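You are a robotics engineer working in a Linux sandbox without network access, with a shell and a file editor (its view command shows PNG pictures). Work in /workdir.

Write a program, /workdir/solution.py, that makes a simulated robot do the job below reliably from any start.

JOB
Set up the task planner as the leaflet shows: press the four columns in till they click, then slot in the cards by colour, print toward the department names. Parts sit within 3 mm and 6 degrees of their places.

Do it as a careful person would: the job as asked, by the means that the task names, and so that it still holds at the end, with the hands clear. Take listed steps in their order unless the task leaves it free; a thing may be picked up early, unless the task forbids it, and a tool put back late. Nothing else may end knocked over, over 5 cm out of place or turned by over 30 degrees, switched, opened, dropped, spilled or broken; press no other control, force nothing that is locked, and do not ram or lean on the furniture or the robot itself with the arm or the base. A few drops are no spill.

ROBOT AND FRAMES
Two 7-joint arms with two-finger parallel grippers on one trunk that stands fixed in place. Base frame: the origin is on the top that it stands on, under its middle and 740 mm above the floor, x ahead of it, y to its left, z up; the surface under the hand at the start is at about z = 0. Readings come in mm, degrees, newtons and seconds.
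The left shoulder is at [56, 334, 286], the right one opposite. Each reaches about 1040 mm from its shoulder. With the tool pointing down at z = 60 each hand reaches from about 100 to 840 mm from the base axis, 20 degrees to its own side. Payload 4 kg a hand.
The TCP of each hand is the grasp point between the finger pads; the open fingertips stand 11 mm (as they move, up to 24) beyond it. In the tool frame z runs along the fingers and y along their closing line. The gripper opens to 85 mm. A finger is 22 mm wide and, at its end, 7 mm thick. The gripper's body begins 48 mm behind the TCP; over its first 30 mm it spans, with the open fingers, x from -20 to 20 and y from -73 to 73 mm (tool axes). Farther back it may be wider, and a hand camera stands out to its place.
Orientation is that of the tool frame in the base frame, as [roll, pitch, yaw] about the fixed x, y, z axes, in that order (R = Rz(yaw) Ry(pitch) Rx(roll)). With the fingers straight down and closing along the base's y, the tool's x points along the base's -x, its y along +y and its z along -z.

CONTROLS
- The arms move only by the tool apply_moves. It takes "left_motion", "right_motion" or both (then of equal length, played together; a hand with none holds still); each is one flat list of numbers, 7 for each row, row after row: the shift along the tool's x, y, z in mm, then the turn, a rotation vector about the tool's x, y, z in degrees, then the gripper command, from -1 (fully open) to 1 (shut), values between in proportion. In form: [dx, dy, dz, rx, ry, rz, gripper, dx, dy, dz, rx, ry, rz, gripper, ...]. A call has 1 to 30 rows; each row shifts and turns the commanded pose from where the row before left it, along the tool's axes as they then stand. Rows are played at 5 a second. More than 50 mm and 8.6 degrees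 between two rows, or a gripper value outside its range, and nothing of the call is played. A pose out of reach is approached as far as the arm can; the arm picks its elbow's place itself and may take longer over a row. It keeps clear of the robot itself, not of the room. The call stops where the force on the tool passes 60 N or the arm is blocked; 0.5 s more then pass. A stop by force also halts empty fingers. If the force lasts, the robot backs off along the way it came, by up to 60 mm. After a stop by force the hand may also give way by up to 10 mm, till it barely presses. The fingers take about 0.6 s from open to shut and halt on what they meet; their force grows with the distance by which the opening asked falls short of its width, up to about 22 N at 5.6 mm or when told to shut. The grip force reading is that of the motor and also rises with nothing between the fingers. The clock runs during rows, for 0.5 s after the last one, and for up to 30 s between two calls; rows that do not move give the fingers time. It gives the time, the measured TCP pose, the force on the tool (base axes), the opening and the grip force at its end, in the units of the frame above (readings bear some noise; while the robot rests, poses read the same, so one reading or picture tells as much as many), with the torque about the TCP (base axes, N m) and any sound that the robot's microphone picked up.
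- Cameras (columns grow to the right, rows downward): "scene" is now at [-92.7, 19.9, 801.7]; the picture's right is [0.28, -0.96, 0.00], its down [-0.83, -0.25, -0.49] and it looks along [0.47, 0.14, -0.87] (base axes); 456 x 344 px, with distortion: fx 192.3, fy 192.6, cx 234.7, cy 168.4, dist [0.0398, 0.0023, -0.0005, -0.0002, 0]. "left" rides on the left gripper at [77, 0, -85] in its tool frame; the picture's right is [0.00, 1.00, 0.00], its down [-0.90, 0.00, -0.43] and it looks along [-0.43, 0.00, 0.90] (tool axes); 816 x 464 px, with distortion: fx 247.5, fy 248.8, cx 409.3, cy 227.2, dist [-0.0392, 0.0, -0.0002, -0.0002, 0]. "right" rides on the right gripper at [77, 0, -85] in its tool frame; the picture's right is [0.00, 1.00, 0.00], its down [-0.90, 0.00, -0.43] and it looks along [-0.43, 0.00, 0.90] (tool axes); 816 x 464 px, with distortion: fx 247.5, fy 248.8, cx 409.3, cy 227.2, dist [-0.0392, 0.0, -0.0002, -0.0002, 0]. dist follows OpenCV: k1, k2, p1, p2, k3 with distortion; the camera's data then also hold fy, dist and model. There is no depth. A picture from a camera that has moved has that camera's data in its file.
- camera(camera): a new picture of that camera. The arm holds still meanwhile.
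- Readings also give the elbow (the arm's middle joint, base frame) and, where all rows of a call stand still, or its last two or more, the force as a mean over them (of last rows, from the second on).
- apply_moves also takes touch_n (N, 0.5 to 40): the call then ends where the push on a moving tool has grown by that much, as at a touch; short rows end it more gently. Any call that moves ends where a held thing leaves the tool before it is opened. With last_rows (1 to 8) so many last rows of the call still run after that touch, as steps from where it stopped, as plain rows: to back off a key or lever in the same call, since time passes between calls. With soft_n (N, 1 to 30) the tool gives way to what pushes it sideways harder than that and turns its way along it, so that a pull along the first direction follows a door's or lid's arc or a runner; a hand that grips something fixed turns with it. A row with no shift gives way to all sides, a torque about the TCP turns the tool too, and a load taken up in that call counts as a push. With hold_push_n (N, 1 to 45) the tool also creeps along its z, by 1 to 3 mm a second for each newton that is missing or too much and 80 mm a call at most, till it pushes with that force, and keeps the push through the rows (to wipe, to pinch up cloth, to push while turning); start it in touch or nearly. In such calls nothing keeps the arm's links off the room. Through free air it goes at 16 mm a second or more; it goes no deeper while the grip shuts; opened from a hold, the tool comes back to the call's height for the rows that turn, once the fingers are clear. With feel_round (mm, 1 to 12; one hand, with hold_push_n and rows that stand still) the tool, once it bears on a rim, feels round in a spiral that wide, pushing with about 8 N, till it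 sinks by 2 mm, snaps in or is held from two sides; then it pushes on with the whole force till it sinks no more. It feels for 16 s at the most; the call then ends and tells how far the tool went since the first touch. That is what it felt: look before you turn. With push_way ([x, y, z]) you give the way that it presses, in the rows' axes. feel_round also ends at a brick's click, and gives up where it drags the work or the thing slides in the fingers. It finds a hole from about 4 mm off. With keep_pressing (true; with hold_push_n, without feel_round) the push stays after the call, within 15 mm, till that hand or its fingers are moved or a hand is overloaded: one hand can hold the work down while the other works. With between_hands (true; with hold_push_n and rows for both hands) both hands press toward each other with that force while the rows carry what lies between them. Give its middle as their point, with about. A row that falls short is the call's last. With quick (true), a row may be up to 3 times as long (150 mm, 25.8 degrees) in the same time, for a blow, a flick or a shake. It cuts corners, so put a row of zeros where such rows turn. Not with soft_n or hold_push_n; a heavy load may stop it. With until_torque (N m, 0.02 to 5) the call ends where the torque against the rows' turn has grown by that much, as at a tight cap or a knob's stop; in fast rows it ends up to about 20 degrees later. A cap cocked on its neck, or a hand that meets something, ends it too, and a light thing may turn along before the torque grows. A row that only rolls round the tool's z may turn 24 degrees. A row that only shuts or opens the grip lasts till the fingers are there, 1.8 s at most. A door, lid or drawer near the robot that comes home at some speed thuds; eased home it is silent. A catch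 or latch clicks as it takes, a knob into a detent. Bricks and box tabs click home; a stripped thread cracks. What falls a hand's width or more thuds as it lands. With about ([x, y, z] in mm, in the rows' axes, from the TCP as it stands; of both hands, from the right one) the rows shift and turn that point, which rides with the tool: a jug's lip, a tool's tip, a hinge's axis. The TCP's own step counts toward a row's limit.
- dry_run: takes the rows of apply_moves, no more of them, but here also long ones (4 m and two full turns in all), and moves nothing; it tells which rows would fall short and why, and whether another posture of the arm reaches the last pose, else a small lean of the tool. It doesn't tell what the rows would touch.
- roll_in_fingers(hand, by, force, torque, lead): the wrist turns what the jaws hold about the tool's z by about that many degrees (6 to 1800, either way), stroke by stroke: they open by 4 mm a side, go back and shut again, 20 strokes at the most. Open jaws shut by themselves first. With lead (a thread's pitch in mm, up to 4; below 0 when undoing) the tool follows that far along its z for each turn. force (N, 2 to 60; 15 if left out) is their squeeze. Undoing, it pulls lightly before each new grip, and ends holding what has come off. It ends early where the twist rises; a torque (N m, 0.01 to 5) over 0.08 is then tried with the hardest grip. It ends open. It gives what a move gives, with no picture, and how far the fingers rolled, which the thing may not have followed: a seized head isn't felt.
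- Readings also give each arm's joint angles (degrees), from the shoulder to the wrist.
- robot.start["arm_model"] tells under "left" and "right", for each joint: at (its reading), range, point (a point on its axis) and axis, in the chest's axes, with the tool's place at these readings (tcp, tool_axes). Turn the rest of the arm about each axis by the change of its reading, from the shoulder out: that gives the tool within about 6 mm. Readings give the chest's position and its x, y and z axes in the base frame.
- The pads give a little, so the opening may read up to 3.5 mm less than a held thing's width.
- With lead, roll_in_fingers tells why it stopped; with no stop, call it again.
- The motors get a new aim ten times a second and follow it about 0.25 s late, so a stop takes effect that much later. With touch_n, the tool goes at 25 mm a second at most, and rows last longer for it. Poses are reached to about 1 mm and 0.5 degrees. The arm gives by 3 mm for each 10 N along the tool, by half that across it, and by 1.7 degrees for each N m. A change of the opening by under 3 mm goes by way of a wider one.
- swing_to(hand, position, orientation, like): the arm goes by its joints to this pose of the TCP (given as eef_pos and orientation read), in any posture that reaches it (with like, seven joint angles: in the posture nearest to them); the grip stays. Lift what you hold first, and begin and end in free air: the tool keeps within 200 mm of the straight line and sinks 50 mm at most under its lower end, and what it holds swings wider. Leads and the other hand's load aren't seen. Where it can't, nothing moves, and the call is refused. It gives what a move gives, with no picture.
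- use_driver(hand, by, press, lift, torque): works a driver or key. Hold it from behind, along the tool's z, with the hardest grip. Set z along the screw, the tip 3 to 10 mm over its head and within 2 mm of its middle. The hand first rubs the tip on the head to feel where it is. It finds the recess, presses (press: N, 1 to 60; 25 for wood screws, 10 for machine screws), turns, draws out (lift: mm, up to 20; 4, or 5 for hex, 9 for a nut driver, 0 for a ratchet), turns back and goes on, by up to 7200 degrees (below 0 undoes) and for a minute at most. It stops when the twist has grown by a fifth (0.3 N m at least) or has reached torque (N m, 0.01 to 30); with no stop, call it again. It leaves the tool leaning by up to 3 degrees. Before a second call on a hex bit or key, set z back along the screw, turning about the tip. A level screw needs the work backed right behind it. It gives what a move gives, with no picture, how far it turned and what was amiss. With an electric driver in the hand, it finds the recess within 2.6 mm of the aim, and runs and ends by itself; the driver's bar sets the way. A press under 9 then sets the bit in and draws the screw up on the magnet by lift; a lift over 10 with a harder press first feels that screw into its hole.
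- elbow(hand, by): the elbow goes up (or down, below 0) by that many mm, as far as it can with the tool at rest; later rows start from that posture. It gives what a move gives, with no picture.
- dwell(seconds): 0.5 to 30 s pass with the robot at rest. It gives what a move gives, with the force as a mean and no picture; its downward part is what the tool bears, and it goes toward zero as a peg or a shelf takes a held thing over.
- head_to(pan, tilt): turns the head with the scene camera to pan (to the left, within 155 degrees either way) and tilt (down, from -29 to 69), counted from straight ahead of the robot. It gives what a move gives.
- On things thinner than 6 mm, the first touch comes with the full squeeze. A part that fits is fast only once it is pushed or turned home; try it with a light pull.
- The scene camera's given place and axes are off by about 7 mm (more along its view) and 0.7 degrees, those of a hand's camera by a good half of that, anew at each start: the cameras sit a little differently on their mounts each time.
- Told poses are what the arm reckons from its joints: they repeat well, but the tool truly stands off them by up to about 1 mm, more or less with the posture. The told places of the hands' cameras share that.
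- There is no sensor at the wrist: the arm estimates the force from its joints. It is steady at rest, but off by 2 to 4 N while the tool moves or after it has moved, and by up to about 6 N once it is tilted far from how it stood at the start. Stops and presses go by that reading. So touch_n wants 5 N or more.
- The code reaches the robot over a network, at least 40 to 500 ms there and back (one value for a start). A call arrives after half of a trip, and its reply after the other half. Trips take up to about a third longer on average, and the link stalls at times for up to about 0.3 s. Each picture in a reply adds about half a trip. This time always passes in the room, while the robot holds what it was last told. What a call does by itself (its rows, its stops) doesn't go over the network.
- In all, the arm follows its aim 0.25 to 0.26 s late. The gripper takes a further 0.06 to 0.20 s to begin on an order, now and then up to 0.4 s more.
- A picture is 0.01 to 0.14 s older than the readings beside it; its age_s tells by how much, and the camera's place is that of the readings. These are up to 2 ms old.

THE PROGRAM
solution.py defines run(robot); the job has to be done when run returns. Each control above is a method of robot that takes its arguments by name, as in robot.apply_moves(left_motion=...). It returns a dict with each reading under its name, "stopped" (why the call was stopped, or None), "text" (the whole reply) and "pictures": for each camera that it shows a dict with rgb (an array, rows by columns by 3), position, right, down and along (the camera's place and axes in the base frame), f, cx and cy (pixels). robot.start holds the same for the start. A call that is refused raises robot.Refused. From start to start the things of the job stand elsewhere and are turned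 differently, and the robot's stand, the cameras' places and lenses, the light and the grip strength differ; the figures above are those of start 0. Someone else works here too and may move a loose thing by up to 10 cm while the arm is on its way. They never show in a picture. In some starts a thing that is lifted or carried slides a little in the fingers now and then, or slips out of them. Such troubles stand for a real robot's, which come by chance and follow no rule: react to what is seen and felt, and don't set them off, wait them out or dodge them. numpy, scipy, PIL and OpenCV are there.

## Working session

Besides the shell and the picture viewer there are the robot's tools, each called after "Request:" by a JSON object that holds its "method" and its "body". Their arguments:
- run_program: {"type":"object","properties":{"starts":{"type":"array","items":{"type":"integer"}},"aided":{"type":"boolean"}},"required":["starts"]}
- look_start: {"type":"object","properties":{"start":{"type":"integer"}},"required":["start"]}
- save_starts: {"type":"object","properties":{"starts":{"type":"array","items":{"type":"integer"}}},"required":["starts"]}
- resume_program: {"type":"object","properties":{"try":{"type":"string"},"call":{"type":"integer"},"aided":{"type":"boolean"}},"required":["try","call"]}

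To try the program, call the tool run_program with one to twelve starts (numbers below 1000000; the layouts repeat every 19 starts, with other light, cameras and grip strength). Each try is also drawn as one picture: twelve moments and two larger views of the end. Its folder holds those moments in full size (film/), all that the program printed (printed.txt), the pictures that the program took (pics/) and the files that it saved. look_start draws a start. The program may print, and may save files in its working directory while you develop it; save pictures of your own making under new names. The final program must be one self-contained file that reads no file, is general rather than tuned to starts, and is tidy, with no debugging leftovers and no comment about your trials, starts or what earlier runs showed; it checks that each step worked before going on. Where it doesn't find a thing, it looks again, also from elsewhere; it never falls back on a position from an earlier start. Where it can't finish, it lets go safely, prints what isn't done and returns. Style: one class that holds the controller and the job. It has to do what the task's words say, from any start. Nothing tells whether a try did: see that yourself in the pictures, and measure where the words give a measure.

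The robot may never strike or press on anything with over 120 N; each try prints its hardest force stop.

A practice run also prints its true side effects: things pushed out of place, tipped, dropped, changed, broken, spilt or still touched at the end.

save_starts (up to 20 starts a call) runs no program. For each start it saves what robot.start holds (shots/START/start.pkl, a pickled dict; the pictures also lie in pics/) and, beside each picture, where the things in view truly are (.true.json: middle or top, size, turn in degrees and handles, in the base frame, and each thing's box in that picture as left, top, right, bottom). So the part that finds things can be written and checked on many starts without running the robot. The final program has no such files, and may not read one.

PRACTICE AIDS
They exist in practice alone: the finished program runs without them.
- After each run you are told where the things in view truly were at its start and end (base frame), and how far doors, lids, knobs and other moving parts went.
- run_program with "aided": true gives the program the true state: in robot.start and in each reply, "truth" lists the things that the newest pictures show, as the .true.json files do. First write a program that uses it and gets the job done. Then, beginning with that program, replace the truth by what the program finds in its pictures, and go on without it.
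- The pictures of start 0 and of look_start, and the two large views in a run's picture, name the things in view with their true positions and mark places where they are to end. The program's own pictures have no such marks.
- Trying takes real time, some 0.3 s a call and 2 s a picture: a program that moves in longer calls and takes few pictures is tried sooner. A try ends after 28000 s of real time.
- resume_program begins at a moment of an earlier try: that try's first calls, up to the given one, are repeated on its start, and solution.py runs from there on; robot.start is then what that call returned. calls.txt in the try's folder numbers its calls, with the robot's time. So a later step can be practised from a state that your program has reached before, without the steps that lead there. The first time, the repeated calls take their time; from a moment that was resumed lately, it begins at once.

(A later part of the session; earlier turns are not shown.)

View /workdir/runs/027_start116/film.png

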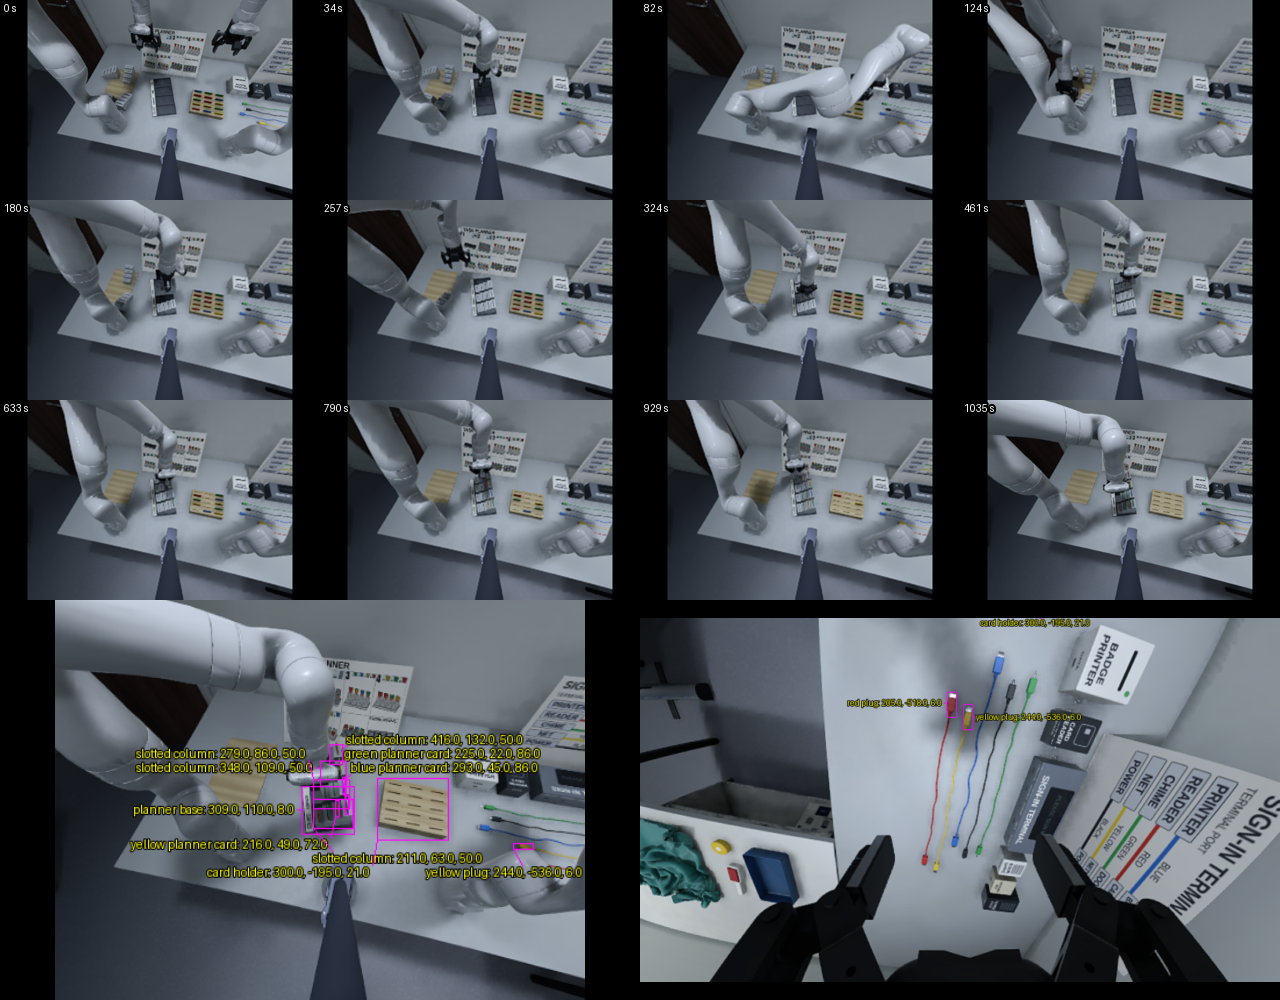

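```bash
cd /workdir && cat src/d_job.py
```

```text
    # ---------------------------------------------------------------- looking round

    def survey(self):
        """Find the base, calibrate the camera on it, and find the leaflet, cards and columns."""
        views = [view for y in range(700, -200, -170) for view in self.look_at((290, y, 0), 90)]
        self.search(self.find_base, views, np.array([300, 250, 0]), 'base')
        middle = self.planner.pose[:3, 3]
        self.search(self.find_leaflet, views, middle, 'leaflet')
        for _ in range(3):
            close = [view for heading in (90, 180, 270, 0)
                     for view in self.look_at(self.planner.pose[:3, 3], heading, 15, 255)]
            if self.calibrate(close):
                break
            self.locate_planner()
        else:
            raise RuntimeError('the camera could not be calibrated on the base')
        self.search(self.find_rack, views + close, middle - 300 * Y, 'card rack')
        self.study_leaflet(views)
        self.search(self.find_columns, views + close, middle + 330 * Y, 'four columns')
        self.stands = [column.pose[:3, 3] for column in self.columns]

    def study_leaflet(self, views):
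        """Read the leaflet and find its cards, from several places if the two don't tally."""
        for turn, away in ((0, 260), (15, 220), (-15, 300), (0, 340)):
            sheet = self.leaflet.pose
            close = self.look_at(carry(sheet, LEAFLET_CARDS.mean((0, 1))),
                                 bearing(sheet[:, 0]) + 90 + turn, 45, away)
            if close and self.find_leaflet(close + views):
                self.read_leaflet(close[0])
                self.locate_cards()
                if Counter(self.pattern.values()) == Counter(card.colour for card in self.cards):
                    return
        raise RuntimeError('the leaflet and the cards in the rack do not tally')

    def locate_planner(self):
        self.search(self.find_base, [], self.planner.pose[:3, 3], 'base')

    def locate_columns(self):
        """Find the loose columns afresh, and see to one that has fallen over or onto the base."""
        middle = np.mean(self.stands + [self.planner.pose[:3, 3]] * 2, axis=0)
        for _ in range(4):
            self.search(self.account_for_columns, [], middle, 'loose columns')
            for column, pocket in product(self.columns, range(4)):
                seat = self.planner.pose @ column_seat(pocket)
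                if distance(column.pose, seat) < 4 and norm(turn_between(column.pose, seat)) < 2:
                    self.add_column(column, pocket)
            strays = [column for column in self.columns if column.pose[2, 2] < 0.9
                      or gap(column.pose, COLUMN_BOXES, self.planner.pose, BASE_BOXES) < 2]
            if not strays:
                return
            self.set_aside(strays[0])
        raise RuntimeError('a dropped column could not be picked up')

    def locate_cards(self):
        """Look at the rack from all sides until the cards that are still needed are found."""
        needed = Counter(self.pattern[slot] for slot in self.open_slots())
        views = []
        for turn in (0, 20, -20):
            middle = np.median([place.pose[:3, 3] for place in self.rack], axis=0)
            across = bearing(self.rack[0].pose[:, 1]) + turn
            for heading, lean in ((90, 12), (0, 42), (270, 12), (180, 42)):
                views += self.look_at(middle, across + heading, lean, 225)
            self.find_cards(views)
            if not needed - Counter(card.colour for card in self.cards):
                return

    # ---------------------------------------------------------------- picking and placing

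    def effort(self, frame, opening, margin):
        """Strain of coming down to a tool pose; infinite if the hand or the arm can't."""
        strain = max(self.posture(raised(frame, height))[1] for height in (-5, TRAVEL_HEIGHT))
        if np.isinf(strain):
            return strain
        hand = hand_boxes(opening)
        room = min(self.clearance([(raised(frame, height), hand)]) for height in (0, 25, 60))
        return strain + max(0, 6 - room) / 2 if room > margin else np.inf

    def plan(self, things, seats, grasps, spare):
        """Share the things out among the seats; return (effort, thing, grasp) for each seat."""
        width, grasps = things[0].width, sorted(grasps, key=lambda grasp: grasp[0])

        @cache
        def picking(thing, way):
            return grasps[way][0] + self.effort(things[thing].pose @ grasps[way][1], width + 14, 3)

        @cache
        def placing(seat, way):
            return self.effort(self.planner.pose @ seats[seat] @ grasps[way][1], width + spare, 1)

        efforts, best = np.full((len(seats), len(things)), np.inf), {}
        for (seat, thing), way in product(np.ndindex(efforts.shape), range(len(grasps))):
            least = efforts[seat, thing]
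            if grasps[way][0] < least and picking(thing, way) < least:
                effort = picking(thing, way) + placing(seat, way)
                if effort < least:
                    efforts[seat, thing] = effort
                    best[seat, thing] = effort, things[thing], grasps[way][1]
        shares = dict(zip(*linear_sum_assignment(efforts.clip(0, 1000) ** 2)))
        return [best.get((seat, shares.get(seat)), (np.inf, None, None))
                for seat in range(len(seats))]

    def sight(self, thing, grasp):
        """Bring the open hand over a column or card; tell whether it is seen there."""
        self.rise()
        self.set_fingers(thing.width + 16)
        if thing.colour == 'grey':
            heights, spread, slack = (90, 50), (6, 6, 3, 3, 3, 4), 0.8
        else:
            heights, spread, slack = (36,), (0.2, 5, 0.1, 0.1, 0.1, 1), 1.8
        return all(self.travel(raised(thing.pose @ grasp, height))
                   and self.fit(thing, [self.look()], spread, (7, 4, 3, 2), slack) > 0.55
                   for height in heights)

    def pick(self, thing, grasp):
        """Grip a thing that the hand stands over and lift it; tell whether it is held."""
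        goal, is_column = thing.pose @ grasp, thing.colour == 'grey'
        self.settle(raised(goal, 45 if is_column else 25))
        if self.move(goal, step=4, touch=8):
            self.set_fingers(0)
            if -0.06 * thing.width - 0.9 < self.reading['left_opening'] - thing.width < 2:
                self.load = Record(**vars(thing), thing=thing, in_hand=inv(grasp))
                self.load.edges = held_column_edges() if is_column else held_card_edges()
            else:
                self.set_fingers(thing.width + 16)
        self.move(raised(goal, 50), step=8)
        return self.load is not None

    def take(self, thing, grasp):
        """Pick a thing up, a second time if it slips out; tell whether it is held."""
        return any(self.sight(thing, grasp) and self.pick(thing, grasp) for _ in range(2))

    def look_holding(self):
        """Take a picture, and find in it how the load now sits in the hand."""
        view, load, best = self.look(), self.load, 0.5
        if load.colour == 'grey':
            spread, slack, slips = (1, 4, 4, 4, 0.7, 0.7), 0.6, product((0, 7, 14), (0, -5, 5))
        else:
            spread, slack, slips = (0.01, 1, 0.01, 0.01, 0.01, 0.01), 1, [(0, 0)]
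        before = load.in_hand
        for slide, turn in slips:
            load.pose = raised(view.tool @ pose(turn=(0, turn, 0)) @ before, -slide)
            share = self.fit(load, [view], spread, (9, 6, 4, 3, 2, 1.5), slack)
            if share > best:
                best, load.in_hand = share, inv(view.tool) @ load.pose
        load.pose = view.tool @ load.in_hand
        return view

    def over(self, seat, height):
        """Tool pose that holds the load at a height above a seat of the planner."""
        return raised(self.planner.pose @ seat @ inv(self.load.in_hand), height)

    def planner_in_place(self, view):
        """Correct the place of the planner from a view, or else look for it afresh."""
        before = self.planner.pose
        if self.fit(self.planner, [view], (5, 5, 1, 0.1, 0.1, 2), (6, 4, 2, 1.5), 0.9) > 0.55:
            return True
        self.planner.pose = before
        if self.load and self.load.colour == 'grey':  # a column would block the camera's view
            self.put_back()
        self.locate_planner()
        return False

    def line_up(self, seat, height):
        """Bring the load to a height above a seat, looking on the way; tell whether it is there."""
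        if distance(self.aim, self.over(seat, height)) > 12:
            if not (self.travel(self.perch(self.over(seat, height), TRAVEL_HEIGHT)) and self.load
                    and self.planner_in_place(self.look_holding())):
                return False
            if not self.move(self.over(seat, height), step=5, rest=2, touch=8):
                self.move(raised(self.aim, 12), step=6, rest=2)
        return bool(self.load) and self.planner_in_place(self.look_holding())

    def insert(self, seat, rim, end, force, nudges):
        """Lower the load past the rim of a seat to an end height; tell whether it went in.

        Where it catches, it is lifted, looked at again and tried at the next of the nudges.
        """
        for x, y in nudges:
            if not any(self.load and self.line_up(seat, rim + 18) for _ in range(3)):
                break
            clicks, floor = self.clicks, self.over(seat, 0)[2, 3]
            start, goal = (self.over(seat @ pose((x, y, 0)), height) for height in (rim + 12, end))
            self.settle(start)
            self.move(goal, step=1.5, touch=force)
            if self.load and (self.tool()[2, 3] - floor < 0.8 * rim - 5 or self.clicks > clicks):
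                return True
            self.move(raised(start, 6), step=6, rest=2)
        return False

    def release(self, spare, aside=(0, 0, 0)):
        """Open the fingers just clear of the load and draw them away upward."""
        self.opening, self.load = self.load.width + spare, None
        self.move(pose(aside) @ self.aim, rest=3)
        self.move(raised(self.aim, 30), step=8)

    def put_back(self):
        """Set the load, if there is one, down where it came from."""
        if self.load:
            home = self.load.thing.pose @ inv(self.load.in_hand)
            if self.travel(raised(home, 50)) and self.load:
                self.settle(raised(home, 45))
                self.move(raised(home, -10), step=2, touch=6)
        if self.load:
            self.release(8)

    def press(self, top, grasp, force):
        """Push down with the shut fingers on a spot of the planner; tell whether it is home."""
        spot = raised(self.planner.pose @ top @ pose(-3 * Y) @ grasp, CARD_GRIP)
        self.opening = 0
        if not self.travel(raised(spot, 28)):
            return False
        touched = not self.move(raised(spot, -10), step=2, touch=force)
        height = self.tool()[2, 3] - spot[2, 3]
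        self.move(raised(spot, 40), step=10)
        return touched and -7 < height < 1.5

    def press_at(self, top, force):
        """Go to a spot of the planner, make sure of its place and press on it."""
        grasp = min(card_grasps(), key=lambda way: way[0] + self.effort(
            raised(self.planner.pose @ top @ way[1], CARD_GRIP + 5), 0, 1))[1]
        self.rise()
        self.set_fingers(0)
        for _ in range(3):
            if (self.travel(self.perch(self.planner.pose @ top @ grasp, TRAVEL_HEIGHT + 10))
                    and self.planner_in_place(self.look())):
                return self.press(top, grasp, force)
        return False

    # ---------------------------------------------------------------- the columns

    def set_aside(self, column):
        """Pick a stray column up and stand it upright, there or where the columns stood."""
        self.columns = [other for other in self.columns if other is not column]
        column.width = 58
        spots = [pose((x, y, 8), (0, 0, yaw)) for (x, y, _), yaw in product(
            [carry(column.pose, 35 * Z), *self.stands], range(0, 360, 45))]
        spots = [spot for spot in spots if self.clearance([(spot, COLUMN_BOXES)]) > 7]
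        plans = self.plan([column], [inv(self.planner.pose) @ spot for spot in spots],
                          riser_grasps(column.pose), 8)
        for spot, (_, chosen, grasp) in zip(spots, plans):
            if chosen and self.take(column, grasp):
                column.pose = spot
                self.put_back()

    def next_column(self, grasps):
        """Choose the pocket to fill next, the hardest first, with its column and grasp."""
        pockets = [pocket for pocket in range(4) if pocket not in self.filled]
        plans = self.plan(self.columns, [column_seat(pocket) for pocket in pockets], grasps, 4)
        options = [(effort + 4 * any(abs(pocket - other) == 1 for other in self.filled),
                    pocket, column, grasp)
                   for pocket, (effort, column, grasp) in zip(pockets, plans) if column]
        if not options:
            raise RuntimeError('no way to grip a column and reach its pocket')
        return max(options, key=lambda option: option[0])[1:]

    def add_column(self, column, pocket):
        """Count a column as part of the planner from now on."""
        seat, edges = column_seat(pocket), column_edges()
        edges[:, :3] = carry(seat, edges[:, :3])
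        self.planner.edges = np.vstack([self.planner.edges, edges])
        self.planner.boxes += shifted(COLUMN_BOXES, seat[:3, 3])
        self.columns = [other for other in self.columns if other is not column]
        self.filled.append(pocket)

    def set_column(self):
        """Bring one more column into a pocket, with another grasp each time that it fails."""
        grasps, count = column_grasps(), len(self.filled)
        for _ in range(8):
            pocket, column, grasp = self.next_column(grasps)
            if self.take(column, grasp):
                if self.insert(column_seat(pocket), POCKET_DEPTH, -10, 14, COLUMN_NUDGES):
                    away = (pocket - 1 in self.filled) - (pocket + 1 in self.filled)
                    self.release(3.6, 0.8 * away * self.planner.pose[:3, 0])
                    self.add_column(column, pocket)
                    return
                self.put_back()
                self.locate_planner()
            grasps = [way for way in grasps if way[1] is not grasp]
            self.locate_columns()
            if len(self.filled) > count:
                return
        raise RuntimeError('a column would not go in')

    def press_column(self, pocket, row=2, force=10):
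        """Press on a tread of a column, or on the card that stands in it."""
        empty = (pocket, row) not in self.slotted
        self.press_at(raised(card_seat(pocket, row), -CARD_HEAD * empty), force)
        self.clicks = min(self.clicks, len(self.filled))

    def latch_columns(self):
        """Press on the columns, those beside the latest first, till each is heard to hold."""
        pockets = sorted(self.filled, key=lambda pocket: abs(pocket - self.filled[-1]) != 1)
        for (row, force), pocket in product(((2, 10), (1, 14), (2, 20)), pockets):
            if self.clicks < len(self.filled):
                self.press_column(pocket, row, force)

    # ---------------------------------------------------------------- the cards

    def next_card(self, slot, grasps):
        """Choose card and grasp for a slot so that the others of its colour can be placed too."""
        colour = self.pattern[slot]
        slots = [other for other in self.open_slots() if self.pattern[other] == colour]
        cards = [card for card in self.cards if card.colour == colour]
        if not cards:
            return None, None
        seats = [raised(card_seat(*other), 16) for other in slots]
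        return self.plan(cards, seats, grasps, 6)[slots.index(slot)][1:]

    def add_card(self, card, slot):
        """Count a card as part of the planner from now on."""
        self.planner.boxes += shifted(CARD_BOXES, card_seat(*slot)[:3, 3])
        self.cards = [other for other in self.cards if other is not card]
        self.slotted.append(slot)

    def set_card(self, slot):
        """Bring a card's tongue into its slot, let it slide down and press it home."""
        seat, grasps = card_seat(*slot), card_grasps()
        for _ in range(5):
            card, grasp = self.next_card(slot, grasps)
            if not card:
                return
            if self.take(card, grasp):
                if self.insert(seat, CARD_LENGTH - CARD_HEAD, 18, 6, CARD_NUDGES):
                    self.release(6)
                    self.add_card(card, slot)
                    if not (self.press(seat, grasp, 8) or self.press_at(seat, 12)):
                        self.not_home.append(slot)
                    return
                if not self.load and self.press_at(seat, 6):  # it has dropped in by itself
                    self.add_card(card, slot)
                    return
                self.put_back()
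                self.locate_planner()
            grasps = [way for way in grasps if way[1] is not grasp]
            self.locate_cards()

    # ---------------------------------------------------------------- the job

    def assemble(self):
        while len(self.filled) < 4:
            self.set_column()
            self.latch_columns()
        for pocket in self.filled:
            self.press_column(pocket)
        for slot in self.open_slots():
            clicks = self.clicks
            self.set_card(slot)
            if self.clicks < clicks:
                self.latch_columns()

    def report(self):
        faults = [f'no column in pocket {pocket + 1}'
                  for pocket in range(4) if pocket not in self.filled]
        if self.clicks < len(self.filled):
            faults.append('not every column was heard to click')
        if self.slotted:
            faults += [f'no card home in column {pocket + 1}, row {row + 1}'
                       for pocket, row in self.open_slots() + self.not_home]
        else:
            faults.append('no cards slotted in')
        print('Not done: ' + '; '.join(faults) if faults else 'The planner is set up.')

    def run(self):
        try:
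            self.park()
            self.survey()
            self.assemble()
        except (RuntimeError, self.robot.Refused) as trouble:
            print('Stopped:', trouble)
        self.put_back()
        self.rise(220)
        self.report()


def run(robot):
    PlannerJob(robot).run()
```

```bash
cd /workdir && cat src/c_move.py
```

```text
    # ---------------------------------------------------------------- the arm and its way

    def offset(self):
        """Mean shift from the told place of the tool to the place that its camera tells."""
        return np.mean(self.offsets, axis=0) if self.offsets else np.zeros(3)

    def tool(self):
        return pose(self.reading['left_eef_pos'] + self.offset(), self.reading['left_orientation'])

    def joints(self):
        return np.array(self.reading['left_joint angles'])

    def tool_at(self, joints):
        """Tool pose for joint angles, by an arm model without the small sideways offsets."""
        upper = Rotation.from_euler('ZYZ', joints[:3] * (-1, 1, 1), degrees=True)
        lower = upper * Rotation.from_euler('y', joints[3], degrees=True)
        hand = lower * Rotation.from_euler('ZYZ', joints[4:] + (0, 0, 180), degrees=True)
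        frame = pose(self.shoulder + self.links @ [link.apply(Z) for link in (upper, lower, hand)])
        frame[:3, :3] = hand.as_matrix()
        return frame

    def posture(self, frame):
        """Return the easiest joint angles for a tool pose and their strain, infinite if none do."""
        upper, lower, hand = self.links
        x, y, z = wrist = frame[:3, 3] - hand * frame[:3, 2] - self.shoulder
        cosine = (wrist @ wrist - upper ** 2 - lower ** 2) / (2 * upper * lower)
        bend, swivel = np.arccos(cosine.clip(-1, 1)), np.radians(np.arange(-80, 81, 5))
        out, side = lower * np.sin(bend) * np.array([np.cos(swivel), np.sin(swivel)])
        reach = np.sqrt((x ** 2 + y ** 2 - side ** 2).clip(0))
        arm = np.c_[np.arctan2(y, x) - np.arctan2(side, reach),
                    np.arctan2(reach, z) - np.arctan2(out, upper + lower * np.cos(bend)), swivel]
        elbow = Rotation.from_euler('ZYZ', arm) * Rotation.from_euler('y', bend)
        rest = (elbow.inv() * Rotation.from_matrix(frame[:3, :3] * (-1, -1, 1))).as_euler('ZYZ')
        joints = np.degrees(np.c_[arm * (-1, 1, 1), np.full(len(arm), bend), rest])
        spare = self.limits - abs(joints)
        strain = (abs(joints[:, 2] + 10) / 20 + (50 - spare[:, 6]).clip(0) / 7
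                  + (8 - spare[:, 3]).clip(0) + (20 - spare[:, 5]).clip(0) / 3)
        strain[(spare < (25, 5, 5, 1.5, 15, 5, 15)).any(1) | (reach < 40) | (bend < 0.5)] = np.inf
        return joints[strain.argmin()], strain.min()

    def bodies(self, frame):
        """Poses and boxes of the hand and what it holds, with the tool at a frame."""
        hand = frame, hand_boxes(self.reading['left_opening'])
        return [hand, (frame @ self.load.in_hand, self.load.boxes)] if self.load else [hand]

    def clearance(self, bodies):
        """Least distance from the bodies to the table and to the known things."""
        gaps = [lowest(bodies)]
        for thing, (frame, boxes) in product(self.things(), bodies):
            if distance(frame, thing.pose) < np.abs(thing.boxes).max() * 1.5 + 200:
                gaps.append(gap(frame, boxes, thing.pose, thing.boxes))
        return min(gaps)

    def note(self, reading):
        """Keep the readings of a call, count the catches that hold, and notice a lost load."""
        self.reading = reading
        heard = str(reading.get('heard'))
        self.clicks += heard.count('snap') - heard.count('pop')
        if self.load and reading['left_opening'] < 0.85 * self.load.width - 0.7:
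            self.load = None

    def move(self, goal, step=40, rest=0, touch=None):
        """Move straight to a pose in rows of step mm; tell whether nothing stopped the hand."""
        start = self.aim
        shift, turn = goal[:3, 3] - start[:3, 3], turn_between(start, goal)
        count = int(np.ceil(max(1, norm(shift) / step, norm(turn) / min(8, step))))
        grip = 1 - self.opening / 42.5
        rows = [[*Rotation.from_rotvec(-turn * row / count, degrees=True).apply(
            shift @ start[:3, :3] / count), *turn / count, grip] for row in range(count)]
        rows += [[0] * 6 + [grip]] * rest
        guard = {'touch_n': touch} if touch else {}
        for first in range(0, len(rows), 30):
            self.note(self.robot.apply_moves(
                left_motion=np.ravel(rows[first:first + 30]).tolist(), **guard))
            if self.reading['stopped']:
                self.aim = self.tool()
                if "row's line" in self.reading['text']:  # the robot's aim has stayed on the way
                    share = (self.aim[:3, 3] - start[:3, 3]) @ shift / (shift @ shift + 1e-9)
                    self.aim = pose(share * shift) @ start
                return False
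        self.aim = goal
        return distance(self.tool(), goal) < 5

    def settle(self, goal):
        """Move to a pose slowly and take out what the arm stays short of it."""
        self.move(goal, step=8, rest=2)
        if 0.5 < distance(self.tool(), goal) < 5:
            self.aim = pose(self.tool()[:3, 3] - goal[:3, 3]) @ goal
            self.move(goal, rest=1)

    def set_fingers(self, opening):
        self.opening = opening
        self.move(self.aim, rest=3)

    def perch(self, frame, height):
        """Return the pose above a frame at which the hand and its load are at least height up."""
        return raised(frame, max(0, height - lowest(self.bodies(frame))))

    def rise(self, height=TRAVEL_HEIGHT):
        self.move(self.perch(self.aim, height), step=25)

    def can_swing(self, first, last):
        """Tell whether the way by the joints between two postures stays high and clear."""
        error = self.aim[:3, 3] - self.tool_at(self.joints())[:3, 3]
        frames = [pose((1 - share) * error) @ self.tool_at(first + share * (last - first))
                  for share in np.linspace(0, 1, 25)]
        floor = min(frames[0][2, 3], frames[-1][2, 3]) - 28
        return (all(frame[2, 3] > floor for frame in frames)
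                and all(lowest(self.bodies(frame)) > TRAVEL_HEIGHT - 8 for frame in frames)
                and all(self.clearance(self.bodies(frame)) > 12 for frame in frames[1:]))

    def swing_hand(self, hand, frame, joints):
        angles = Rotation.from_matrix(frame[:3, :3]).as_euler('xyz', degrees=True)
        try:
            self.note(self.robot.swing_to(hand=hand, position=frame[:3, 3].tolist(),
                                          orientation=angles.tolist(), like=joints.tolist()))
        except self.robot.Refused:
            return False
        return not self.reading['stopped']

    def swing(self, goal):
        """Go to a pose by the joints, if need be by way of an upright posture of the arm."""
        now, (target, strain) = self.joints(), self.posture(goal)
        if np.isinf(strain):
            return False
        azimuth, *_, roll = (now + target) / 2
        ways = [[(self.tool_at(via), via)] for via in (
            np.array([azimuth, upper, 0, elbow, 0, 180 - upper - elbow, roll])
            for upper, elbow in ((0, 115), (10, 105), (-5, 105), (5, 90)))]
        for way in [[], *ways]:
            postures = [now, *(joints for _, joints in way), target]
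            if all(map(self.can_swing, postures, postures[1:])):
                for frame, joints in [*way, (goal, target)]:
                    if not self.swing_hand('left', pose(-self.offset()) @ frame, joints):
                        self.aim = self.tool()
                        return False
                self.aim = goal
                return True
        return False

    def travel(self, goal):
        """Bring the hand to a pose over the top of the work; tell whether it got there."""
        if norm((goal - self.aim)[:2, 3]) < 12 and norm(turn_between(self.aim, goal)) < 10:
            return self.move(goal, step=20, rest=1)
        for extra, least in ((0, 0), (35, 0), (35, 260), (90, 260), (160, 300)):
            ends = []
            for frame in (self.aim, goal):
                high = self.perch(frame, TRAVEL_HEIGHT + extra)
                outward = high[:3, 3] - self.shoulder
                away = max(0, least - norm(outward[:2])) * direction(bearing(outward))
                ends.append([high, pose(away) @ high])
            leaving, (above, arriving) = ends
            for frame in leaving:
                if distance(frame, self.aim) > 1:
                    self.move(frame, step=25)
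            if self.swing(arriving):
                return ((distance(above, self.aim) < 1 or self.move(above, step=25))
                        and self.move(goal, step=25, rest=1))
        return False

    def look_at(self, target, heading, lean=12, away=350):
        """Look at a point with the camera leaning off the vertical; return the views obtained."""
        down, ahead, _ = direction(lean)
        for turn, farther in product((0, 25, -25, 50, -50), (0, 40, 90)):
            eye = target - (away + farther) * (ahead * direction(heading + turn) - down * Z)
            frame = pointing_down(eye, heading + turn, lean - 12) @ pose(-CAMERA_MOUNT[:3, 3])
            bodies = self.bodies(frame)
            if (self.posture(frame)[1] < 12 and self.clearance(bodies) > 25
                    and lowest(bodies) > TRAVEL_HEIGHT - 10 and self.travel(frame)):
                return [self.look()]
        return []

    def search(self, find, views, middle, what):
        """Try find on the views, adding views from ever farther round a point till it succeeds."""
        views = list(views)
        for count in range(14):
            if views and find(views):
                return
            angle = 137.5 * count
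            target = middle * (1, 1, 0) + 60 * count ** 0.5 * direction(angle)
            views += self.look_at(target, angle + 180)
        raise RuntimeError(f'{what} not found')

    def park(self):
        """Draw both hands back from the leaflet and put the right one out of the way."""
        hand = pose(self.reading['right_eef_pos'], self.reading['right_orientation'])
        shoulder = self.shoulder * (1, -1, 0)
        for angle in (bearing(hand[:3, 3] - shoulder), -55):
            turn = angle - bearing(hand[:3, 3] - shoulder)
            goal = pose(turn=(0, 0, turn)) @ hand
            goal[:3, 3] = shoulder + 310 * direction(angle) + 380 * Z
            self.swing_hand('right', goal, self.reading['right_joint angles'] + turn * np.eye(7)[0])
            hand = pose(self.reading['right_eef_pos'], self.reading['right_orientation'])
        self.fixtures.append(Record(pose=hand, boxes=hand_boxes(85)))
        self.move(pose((340 - self.aim[0, 3], 0, max(0, 290 - self.aim[2, 3]))) @ self.aim)
```

View /workdir/o.png

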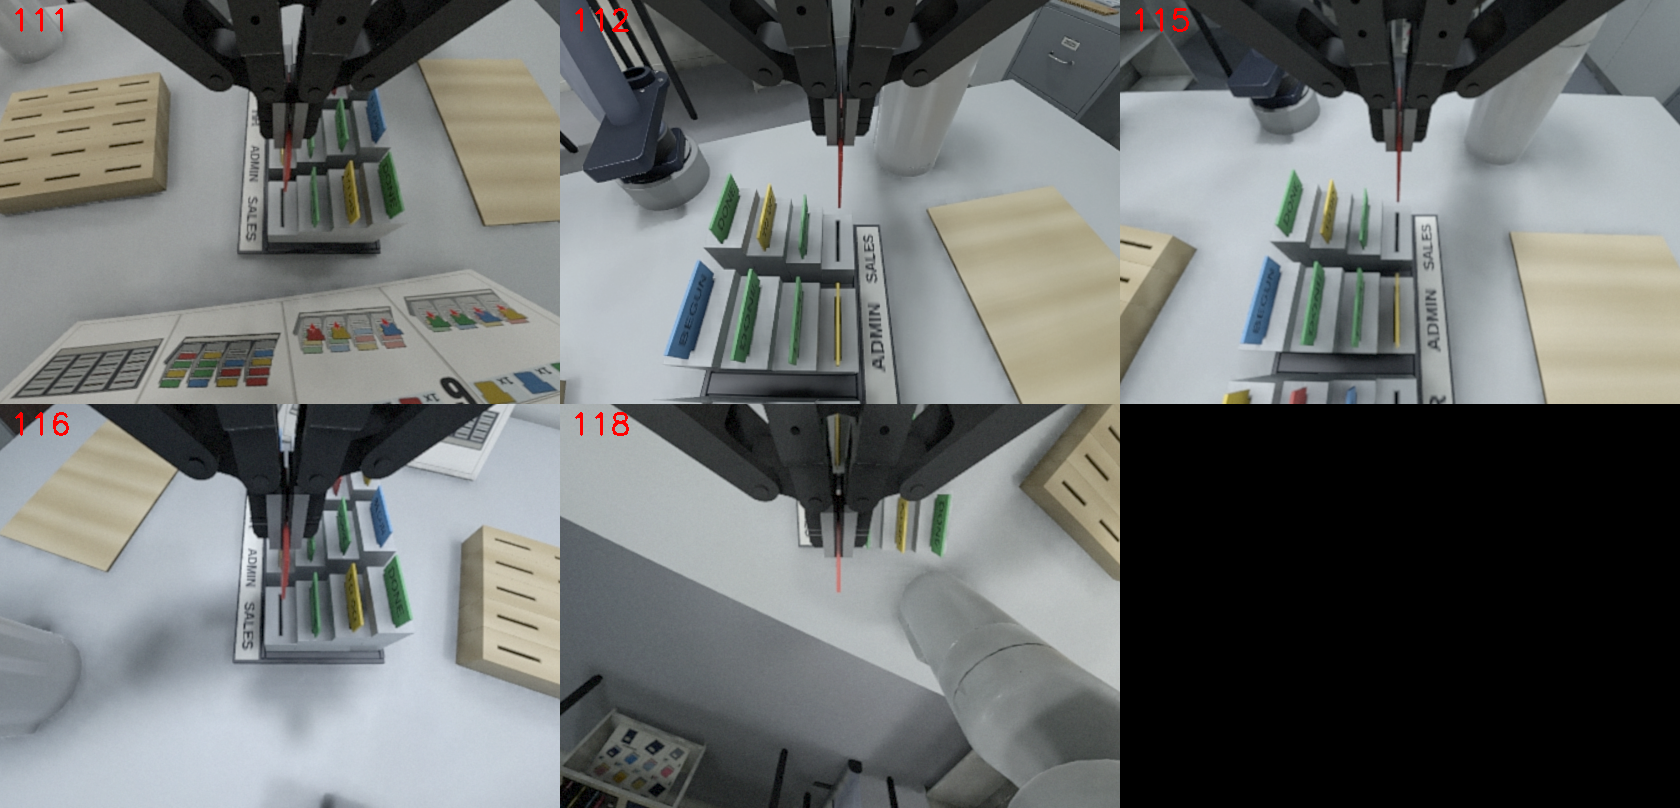

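```bash
cd /workdir && cat src/a_head.py
```

```text
"""Set up the task planner: click the columns into the base, then slot in the cards.

The left arm does the work and finds everything with its own camera. Lengths are in mm and
angles in degrees. A pose is a 4 x 4 matrix; a box is [x0, x1, y0, y1, z0, z1].

Frames of the things:
  base     on the table under the middle of the pockets, x along the names, y away from them
  column   in the middle of its foot, y toward the high end
  card     in the middle of its top edge, print toward -y
  leaflet  in the middle of its lower edge, y up the sheet, z out of the printed side
"""
from collections import Counter
from functools import cache
from itertools import pairwise, product
from types import SimpleNamespace as Record

import cv2
import numpy as np
from numpy.linalg import inv, norm
from scipy.optimize import linear_sum_assignment
from scipy.spatial.transform import Rotation

X, Y, Z = np.eye(3)

POCKETS = (np.arange(4) - 1.5) * 72
POCKET_FLOOR = 8
POCKET_DEPTH = 8
SLOTS = (np.arange(4) - 1.5) * 29
TREADS = 42 + 14 * np.arange(4)
CARD_LENGTH = 58
CARD_HEAD = 23.5
CARD_TOP_IN_RACK = 65

BASE_BOXES = [[-147.4, 147.4, -92.8, 65.7, 0, 7.8], [-144.3, 144.3, -64.1, -59.5, 0, 15.5],
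              [-144.3, 144.3, 59.5, 64.1, 0, 15.5], [-144.3, -137.4, -59.5, 59.5, 0, 16],
              [137.4, 144.3, -59.5, 59.5, 0, 16]]
COLUMN_BOXES = [[-28, 28, y - 14.5, 58, 0, z] for y, z in zip(SLOTS, TREADS)]
CARD_BOXES = [[-x, x, -1, 1, -z, 0] for x, z in ((25, CARD_HEAD), (20, 54), (17.3, CARD_LENGTH))]
RACK_BOX = [-36, 36, -17, 17, -CARD_TOP_IN_RACK, -24]
LEAFLET_BOX = [-212, 212, 0, 310, -140, 0]
MAST_BOXES = [[-50, 50, -50, 50, 0, 110], [-120, 25, -30, 30, 110, 800]]

# What the flat things look like, as patches (x0, x1, y0, y1, brightness) painted in turn.
NAMES = ((-116, -100), (-50, -22), (9, 63), (81, 135))
BASE_PRINT = [(-160, 160, -105, 80, 1), (-147, 147, -93, 66, 0.3), (-144, 144, -90, -66, 1.1)]
NAME_PRINT = [(-159, 159, -103, -60, 1), (-147, 147, -93, -50, 0.3), (-144, 144, -90, -66, 1.1),
              *((*span, -84, -72, 0.65) for span in NAMES)]
LEAFLET_PRINT = [(-208, 208, 30, 306, 1), *((*patch, 0.4) for patch in (
    (-203, 9, 283, 302), (102, 195, 132, 143), (-202, -193, 254, 276), (-100, -88, 254, 276),
    (1, 13, 254, 276), (101, 114, 254, 276), (-201, -189, 122, 143), (-100, -88, 122, 143),
    (-193, -113, 188, 210), (-88, -10, 178, 222), (16, 89, 210, 228), (115, 187, 208, 225),
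    (-189, -114, 70, 88), (-88, -15, 63, 85), (13, 90, 60, 100), (105, 194, 50, 96)))]

# Where the leaflet's picture of the finished planner shows the card of each pocket and row.
LEAFLET_CARDS = np.array([[(18.8 + 19.8 * pocket + 1.65 * row, 77.5 - 2.15 * pocket + 8.2 * row, 0)
                           for row in range(4)] for pocket in range(4)])

# Each colour in the plane of log(red / green), log(blue / green): its least strength, its hue,
# and the inward normals of the borders that part it from the other colours.
COLOURS = {'red': (0.27, -10, (45,)), 'yellow': (0.42, -100, (-15, -135)),
           'green': (0.19, -135, (-175, -70)), 'blue': (0.13, 155, (120,))}

TRAVEL_HEIGHT = 135
CARD_GRIP = 18.5

# Shifts along the base's x and y at which a part is offered in turn till it goes in.
COLUMN_NUDGES = [(0, 0), (0, 0), (0, 1.2), (0, -1.2), (1, 0), (-1, 0), (0, 2.4), (0, -2.4)]
CARD_NUDGES = [(0, 0), (2, 0), (-2, 0), (0, 1.2), (0, -1.2),
               (0, 0), (4, 0), (-4, 0), (6, 0), (-6, 0)]


# -------------------------------------------------------------------- geometry

def pose(place=(0, 0, 0), turn=(0, 0, 0)):
    """Pose from a place and turns about the fixed x, y and z axes."""
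    matrix = np.eye(4)
    matrix[:3, :3] = Rotation.from_euler('xyz', turn, degrees=True).as_matrix()
    matrix[:3, 3] = place
    return matrix


def pointing_down(place, heading, tilt=0):
    """Tool pose with the camera facing the heading and the fingers tilted toward it."""
    return pose(place, (0, 180 - tilt, heading))


def raised(frame, height):
    return pose(height * Z) @ frame


def carry(frame, points):
    return np.asarray(points, float) @ frame[:3, :3].T + frame[:3, 3]


def direction(angle):
    return np.array([np.cos(np.radians(angle)), np.sin(np.radians(angle)), 0])


def bearing(vector):
    return np.degrees(np.arctan2(vector[1], vector[0]))


def turn_between(first, second):
    return Rotation.from_matrix(first[:3, :3].T @ second[:3, :3]).as_rotvec(degrees=True)


def distance(first, second):
    return norm(first[:3, 3] - second[:3, 3])


def grown(boxes, margin):
    return np.asarray(boxes, float) + np.array([-margin, margin] * 3)


def shifted(boxes, shift):
    return (np.asarray(boxes, float) + np.repeat(shift, 2)).tolist()


def lowest(bodies):
    """Height of the lowest corner of some bodies, each a pose with its boxes."""
    return min((np.reshape(boxes, (-1, 3, 2)) * frame[2, :3, None]).min(2).sum(1).min()
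               + frame[2, 3] for frame, boxes in bodies)


def gap(frame_a, boxes_a, frame_b, boxes_b):
    """Lower bound of the distance between two sets of boxes, below 0 where they overlap."""
    frame = inv(frame_a) @ frame_b
    turn = frame[:3, :3]
    axes = np.vstack([np.eye(3), turn.T, np.cross(np.eye(3)[:, None], turn.T).reshape(9, 3)])
    axes = axes[norm(axes, axis=1) > 1e-3]
    axes /= norm(axes, axis=1, keepdims=True)
    a, b = np.reshape(boxes_a, (-1, 3, 2)), np.reshape(boxes_b, (-1, 3, 2))
    apart = abs((a.mean(2)[:, None] - carry(frame, b.mean(2))) @ axes.T)
    sizes = (np.ptp(a, axis=2) @ abs(axes).T)[:, None] + np.ptp(b, axis=2) @ abs(axes @ turn).T
    return (apart - sizes / 2).max(2).min()


def blocked(eye, points, boxes):
    """Tell for each point whether one of the boxes lies between it and the eye."""
    rays = np.where(points == eye, 1e-9, points - eye)
    low, high = (np.reshape(boxes, (-1, 1, 3, 2)).transpose(3, 0, 1, 2) - eye) / rays
    enter, leave = np.minimum(low, high).max(2), np.maximum(low, high).min(2)
    return ((enter < leave) & (leave > 0) & (enter < 1)).any(0)


def solve(errors, guess, spread, scale):
    """Robust least squares for values that are expected within their spread of zero."""
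    prior = 1 / np.square(spread)
    for _ in range(4):
        error = errors(guess)
        slope = np.array([errors(guess + step) - error for step in np.eye(len(guess)) / 1e3]) * 1e3
        weighted = slope / (1 + (error / scale) ** 2)
        guess = guess - np.linalg.solve(weighted @ slope.T + np.diag(prior),
                                        weighted @ error + prior * guess)
    return guess


# -------------------------------------------------------------------- images

def sample(image, pixels):
    spots = pixels.clip(-9, 9999).astype(np.float32).reshape(len(pixels), -1, 2)
    values = cv2.remap(image, spots, None, cv2.INTER_CUBIC)
    return values.reshape(pixels.shape[:-1] + image.shape[2:])


def strength(chroma, colour):
    _, hue, borders = COLOURS[colour]
    return np.min([chroma @ direction(hue)[:2],
                   *(3 * chroma @ direction(border)[:2] for border in borders)], axis=0)


def tint(chroma, colour):
    """Above 0 where the chroma counts as the colour."""
    return strength(chroma, colour) - COLOURS[colour][0]


def brightness(view, colour, pixels):
    """Brightness of a view at some pixels, or else of one colour in it."""
    grey = sample(view.grey, pixels)
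    if colour == 'grey':
        return grey
    return 90 * strength(sample(view.chroma, pixels), colour).clip(0) * grey / view.white


def painted(patches, cell):
    """Image of a pattern of patches, of which the first is the background."""
    x0, x1, y0, y1, background = patches[0]
    xs, ys = np.arange(x0, x1, cell), np.arange(y0, y1, cell)[:, None]
    image = np.full((ys.size, xs.size), background, np.float32)
    for left, right, low, high, value in patches[1:]:
        cover = ((np.minimum(xs - left, right - xs) / cell + 0.5).clip(0, 1)
                 * (np.minimum(ys - low, high - ys) / cell + 0.5).clip(0, 1))
        image += cover * (value - image)
    return image


# -------------------------------------------------------------------- shapes

CAMERA_MOUNT = pose((77, 0, -84.4), (-25.5, 0, 90))


def fingertip(opening):
    return 24 - 13 * (max(opening, 0) / 85) ** 2.5


def hand_boxes(opening):
    """Hull of the hand in the tool frame: wrist, body and camera first, then the fingers."""
    half, tip = opening / 2, fingertip(opening)
    link, body = min(half + 46, 74), max(half + 32, 68)
    boxes = [[-55, 55, -50, 50, -330, -150], [-40, 40, -63, 63, -150, -76],
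             [-60, 105, -49, 49, -126, -73], [-21, 21, -body, body, -95, tip - 71],
             [-21, 21, -link, link, tip - 71, tip - 57], [-20, 20, -half, half, tip - 57, tip - 48]]
    for side, (x, thickness, top, end) in product(
            (-1, 1), ((15, 32, 57, 42), (11.5, 12.3, 42, 6), (11, 7, 6, 0))):
        boxes.append([-x, x, *sorted((side * half, side * (half + thickness))),
                      tip - top, tip - end])
    return boxes


def edge(start, end, count, bright=0, facing=0, outline=0):
    """Points along an edge, each with its direction, brighter side and side it shows from.

    An edge with outline 1 or -1 counts only where the background lies on its bright or dark side.
    """
    along = np.subtract(end, start) / norm(np.subtract(end, start))
    traits = np.r_[along, np.zeros(3) + bright, np.zeros(3) + facing, outline]
    return np.c_[np.linspace(start, end, count + 2)[1:-1], np.tile(traits, (count, 1))]


def base_edges():
    edges = [edge((-144.2, -90, 9.5), (144.2, -90, 9.5), 50, Y),
             edge((-144.2, -65.6, 9.5), (144.2, -65.6, 9.5), 50, -Y),
             edge((-144.3, -64.1, 15.5), (144.3, -64.1, 15.5), 40, -Y, Y),
             edge((-144.3, 64.1, 15.5), (144.3, 64.1, 15.5), 50, Y, -Y, 1),
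             edge((-147.4, -92.8, 9.9), (147.4, -92.8, 9.9), 40, -Y, Y, 1),
             edge((-147.4, 65.7, 9.9), (147.4, 65.7, 9.9), 40, Y, -Y, 1)]
    for s in (-1, 1):
        edges += [edge((s * 144.2, -90, 9.5), (s * 144.2, -65.6, 9.5), 8, -s * X),
                  edge((s * 144.3, -59.5, 16), (s * 144.3, 59.5, 16), 25, s * X, -s * X, 1),
                  edge((s * 147.4, -92.8, 9.9), (s * 147.4, 65.7, 9.9), 30, s * X, -s * X, 1)]
        for middle in POCKETS:
            x, y = middle + s * 29.35, s * 59.5
            edges += [edge((x, -59.5, 16), (x, 59.5, 16), 20, s * X, -s * X),
                      edge((middle - 29.35, y, 15.5), (middle + 29.35, y, 15.5), 10, s * Y, -s * Y)]
    return np.vstack(edges)


def column_edges():
    edges = [edge((-28, 58, TREADS[3]), (28, 58, TREADS[3]), 12, -Y, Y)]
    for y, z in zip(SLOTS, TREADS):
        edges.append(edge((-28, y - 14.5, z), (28, y - 14.5, z), 12, Y, -Y))
        for s in (-1, 1):
            side = (s * 28, y - 14.5, z), (s * 28, y + 14.5, z)
            edges += [edge(*side, 6, -s * X, s * X), edge(*side, 6, 0, -s * X),
                      edge((-20, y + s * 1.85, z - 0.7), (20, y + s * 1.85, z - 0.7), 12, s * Y),
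                      edge((s * 20.7, y - 0.3, z - 0.7), (s * 20.7, y + 0.3, z - 0.7), 2, s * X)]
    for s in (-1, 1):
        edges += [edge((s * 28, -58, 0), (s * 28, 58, 0), 12, 0, s * X),
                  edge((-28, s * 58, 0), (28, s * 58, 0), 8, 0, s * Y)]
    return np.vstack(edges)


def held_column_edges():
    """The edges of a column with its upright corners, which tell how it hangs in the hand."""
    return np.vstack([column_edges(), *(
        edge((s * 28, y, 0), (s * 28, y, z), z // 4, 0, -s * X)
        for s in (-1, 1) for y, z in ((-58, TREADS[0]), (58, TREADS[3])))])


def fallen_column(frame):
    """A column that lies on its side, known by its outline."""
    steps = [(y + s * 14.5, z) for y, z in zip(SLOTS, TREADS) for s in (-1, 1)]
    edges = []
    for first, last in pairwise(np.array([(-58, 0), *steps, (58, 0), (-58, 0)])):
        edges += [edge((-28, *first), (28, *first), 8), *(
            edge((x, *first), (x, *last), int(norm(last - first) / 4)) for x in (-28, 28))]
    return Record(pose=frame, colour='grey', boxes=COLUMN_BOXES, edges=np.vstack(edges))


def profile_print(side):
    """Patches that draw the outline of a fallen column, with its steps toward one side."""
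    steps = [(*sorted((0, side * z)), y - 14.5, 58) for y, z in zip(SLOTS, TREADS)]
    return [(42 * side - 54, 42 * side + 54, -70, 70, 0),
            *((*np.add(step, (-line, line) * 2), line > 0) for line in (4, -4) for step in steps)]


def card_edges():
    edges = []
    for s in (-1, 1):
        edges += [edge((-24, s, 0), (24, s, 0), 12, -s * Y - Z, 0, -1),
                  edge((s * 25, -0.3, 0), (s * 25, 0.3, 0), 2, -s * X - Z, 0, -1),
                  *(edge((s * 25, t, 0), (s * 25, t, -19), 6, -s * X - t * Y, 0, -1)
                    for t in (-1, 1))]
    return np.vstack(edges)


def held_card_edges():
    """The two faces of a card as the hand that holds it sees them, end on."""
    return np.vstack([edge((s * x, t, -top), (s * x, t, -end), count, -t * Y)
                      for x, top, end, count in ((25, 8, CARD_HEAD, 6), (20, 38, 54, 4))
                      for s, t in product((-1, 1), repeat=2)])


def card_at(frame, colour):
    return Record(pose=frame, colour=colour, boxes=CARD_BOXES, edges=card_edges(), width=2)


def askew_card(seat, colour, side):
    """A card that has dropped into a slot with only one corner."""
    card = card_at(seat @ pose((7 * side, 0, -11), (0, 42 * side, 0)) @ pose(CARD_LENGTH / 2 * Z),
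                   colour)
    card.edges = np.vstack([card.edges, *(
        edge((s * 20, t, -28), (s * 20, t, -54), 6, -s * X - t * Y, 0, -1)
        for s, t in product((-1, 1), repeat=2))])
    return card


def column_grasps():
    """Ways to hold a column across its width, as (awkwardness, tool pose in its frame)."""
    spots = ((9, 44, 0), (13, 51, 3), (28, 56, 6), (-14, 36, 9), (13, 56, 10), (43, 64, 12))
    return [(abs(tilt) / 4 + cost + (heading < 0) * 3,
             pointing_down((0, y, z), heading, tilt) @ pose(-fingertip(56) * Z))
            for (y, z, cost), heading, tilt in product(spots, (90, -90), range(-50, 51, 5))]


def riser_grasps(frame):
    """Ways to hold a column that lies at a pose between its third riser and its high end."""
    grasps = []
    for heading, tilt in product((0, 180), range(-80, 81, 10)):
        tips = direction(heading) * -tilt / 15 + (0, 29, 58 + 11 * abs(direction(tilt)[1]))
        grasp = pointing_down(tips, heading, tilt) @ pose(-fingertip(58) * Z)
        grasps.append((40 * (2 + grasp[2, 2] + (frame @ grasp)[2, 2]), grasp))
    return grasps


def card_grasps():
    """Ways to hold a card by its head, with the lowest corner of the fingers CARD_GRIP down."""
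    return [(abs(tilt) / 4,
             pointing_down((11 * abs(direction(tilt)[1]) - CARD_GRIP) * Z, heading, tilt)
             @ pose(-fingertip(2) * Z)) for heading, tilt in product((0, 180), range(-50, 51, 5))]


def column_seat(pocket):
    return pose((POCKETS[pocket], 0, POCKET_FLOOR))


def card_seat(pocket, row):
    return column_seat(pocket) @ pose((0, SLOTS[row], TREADS[row] + CARD_HEAD))
```

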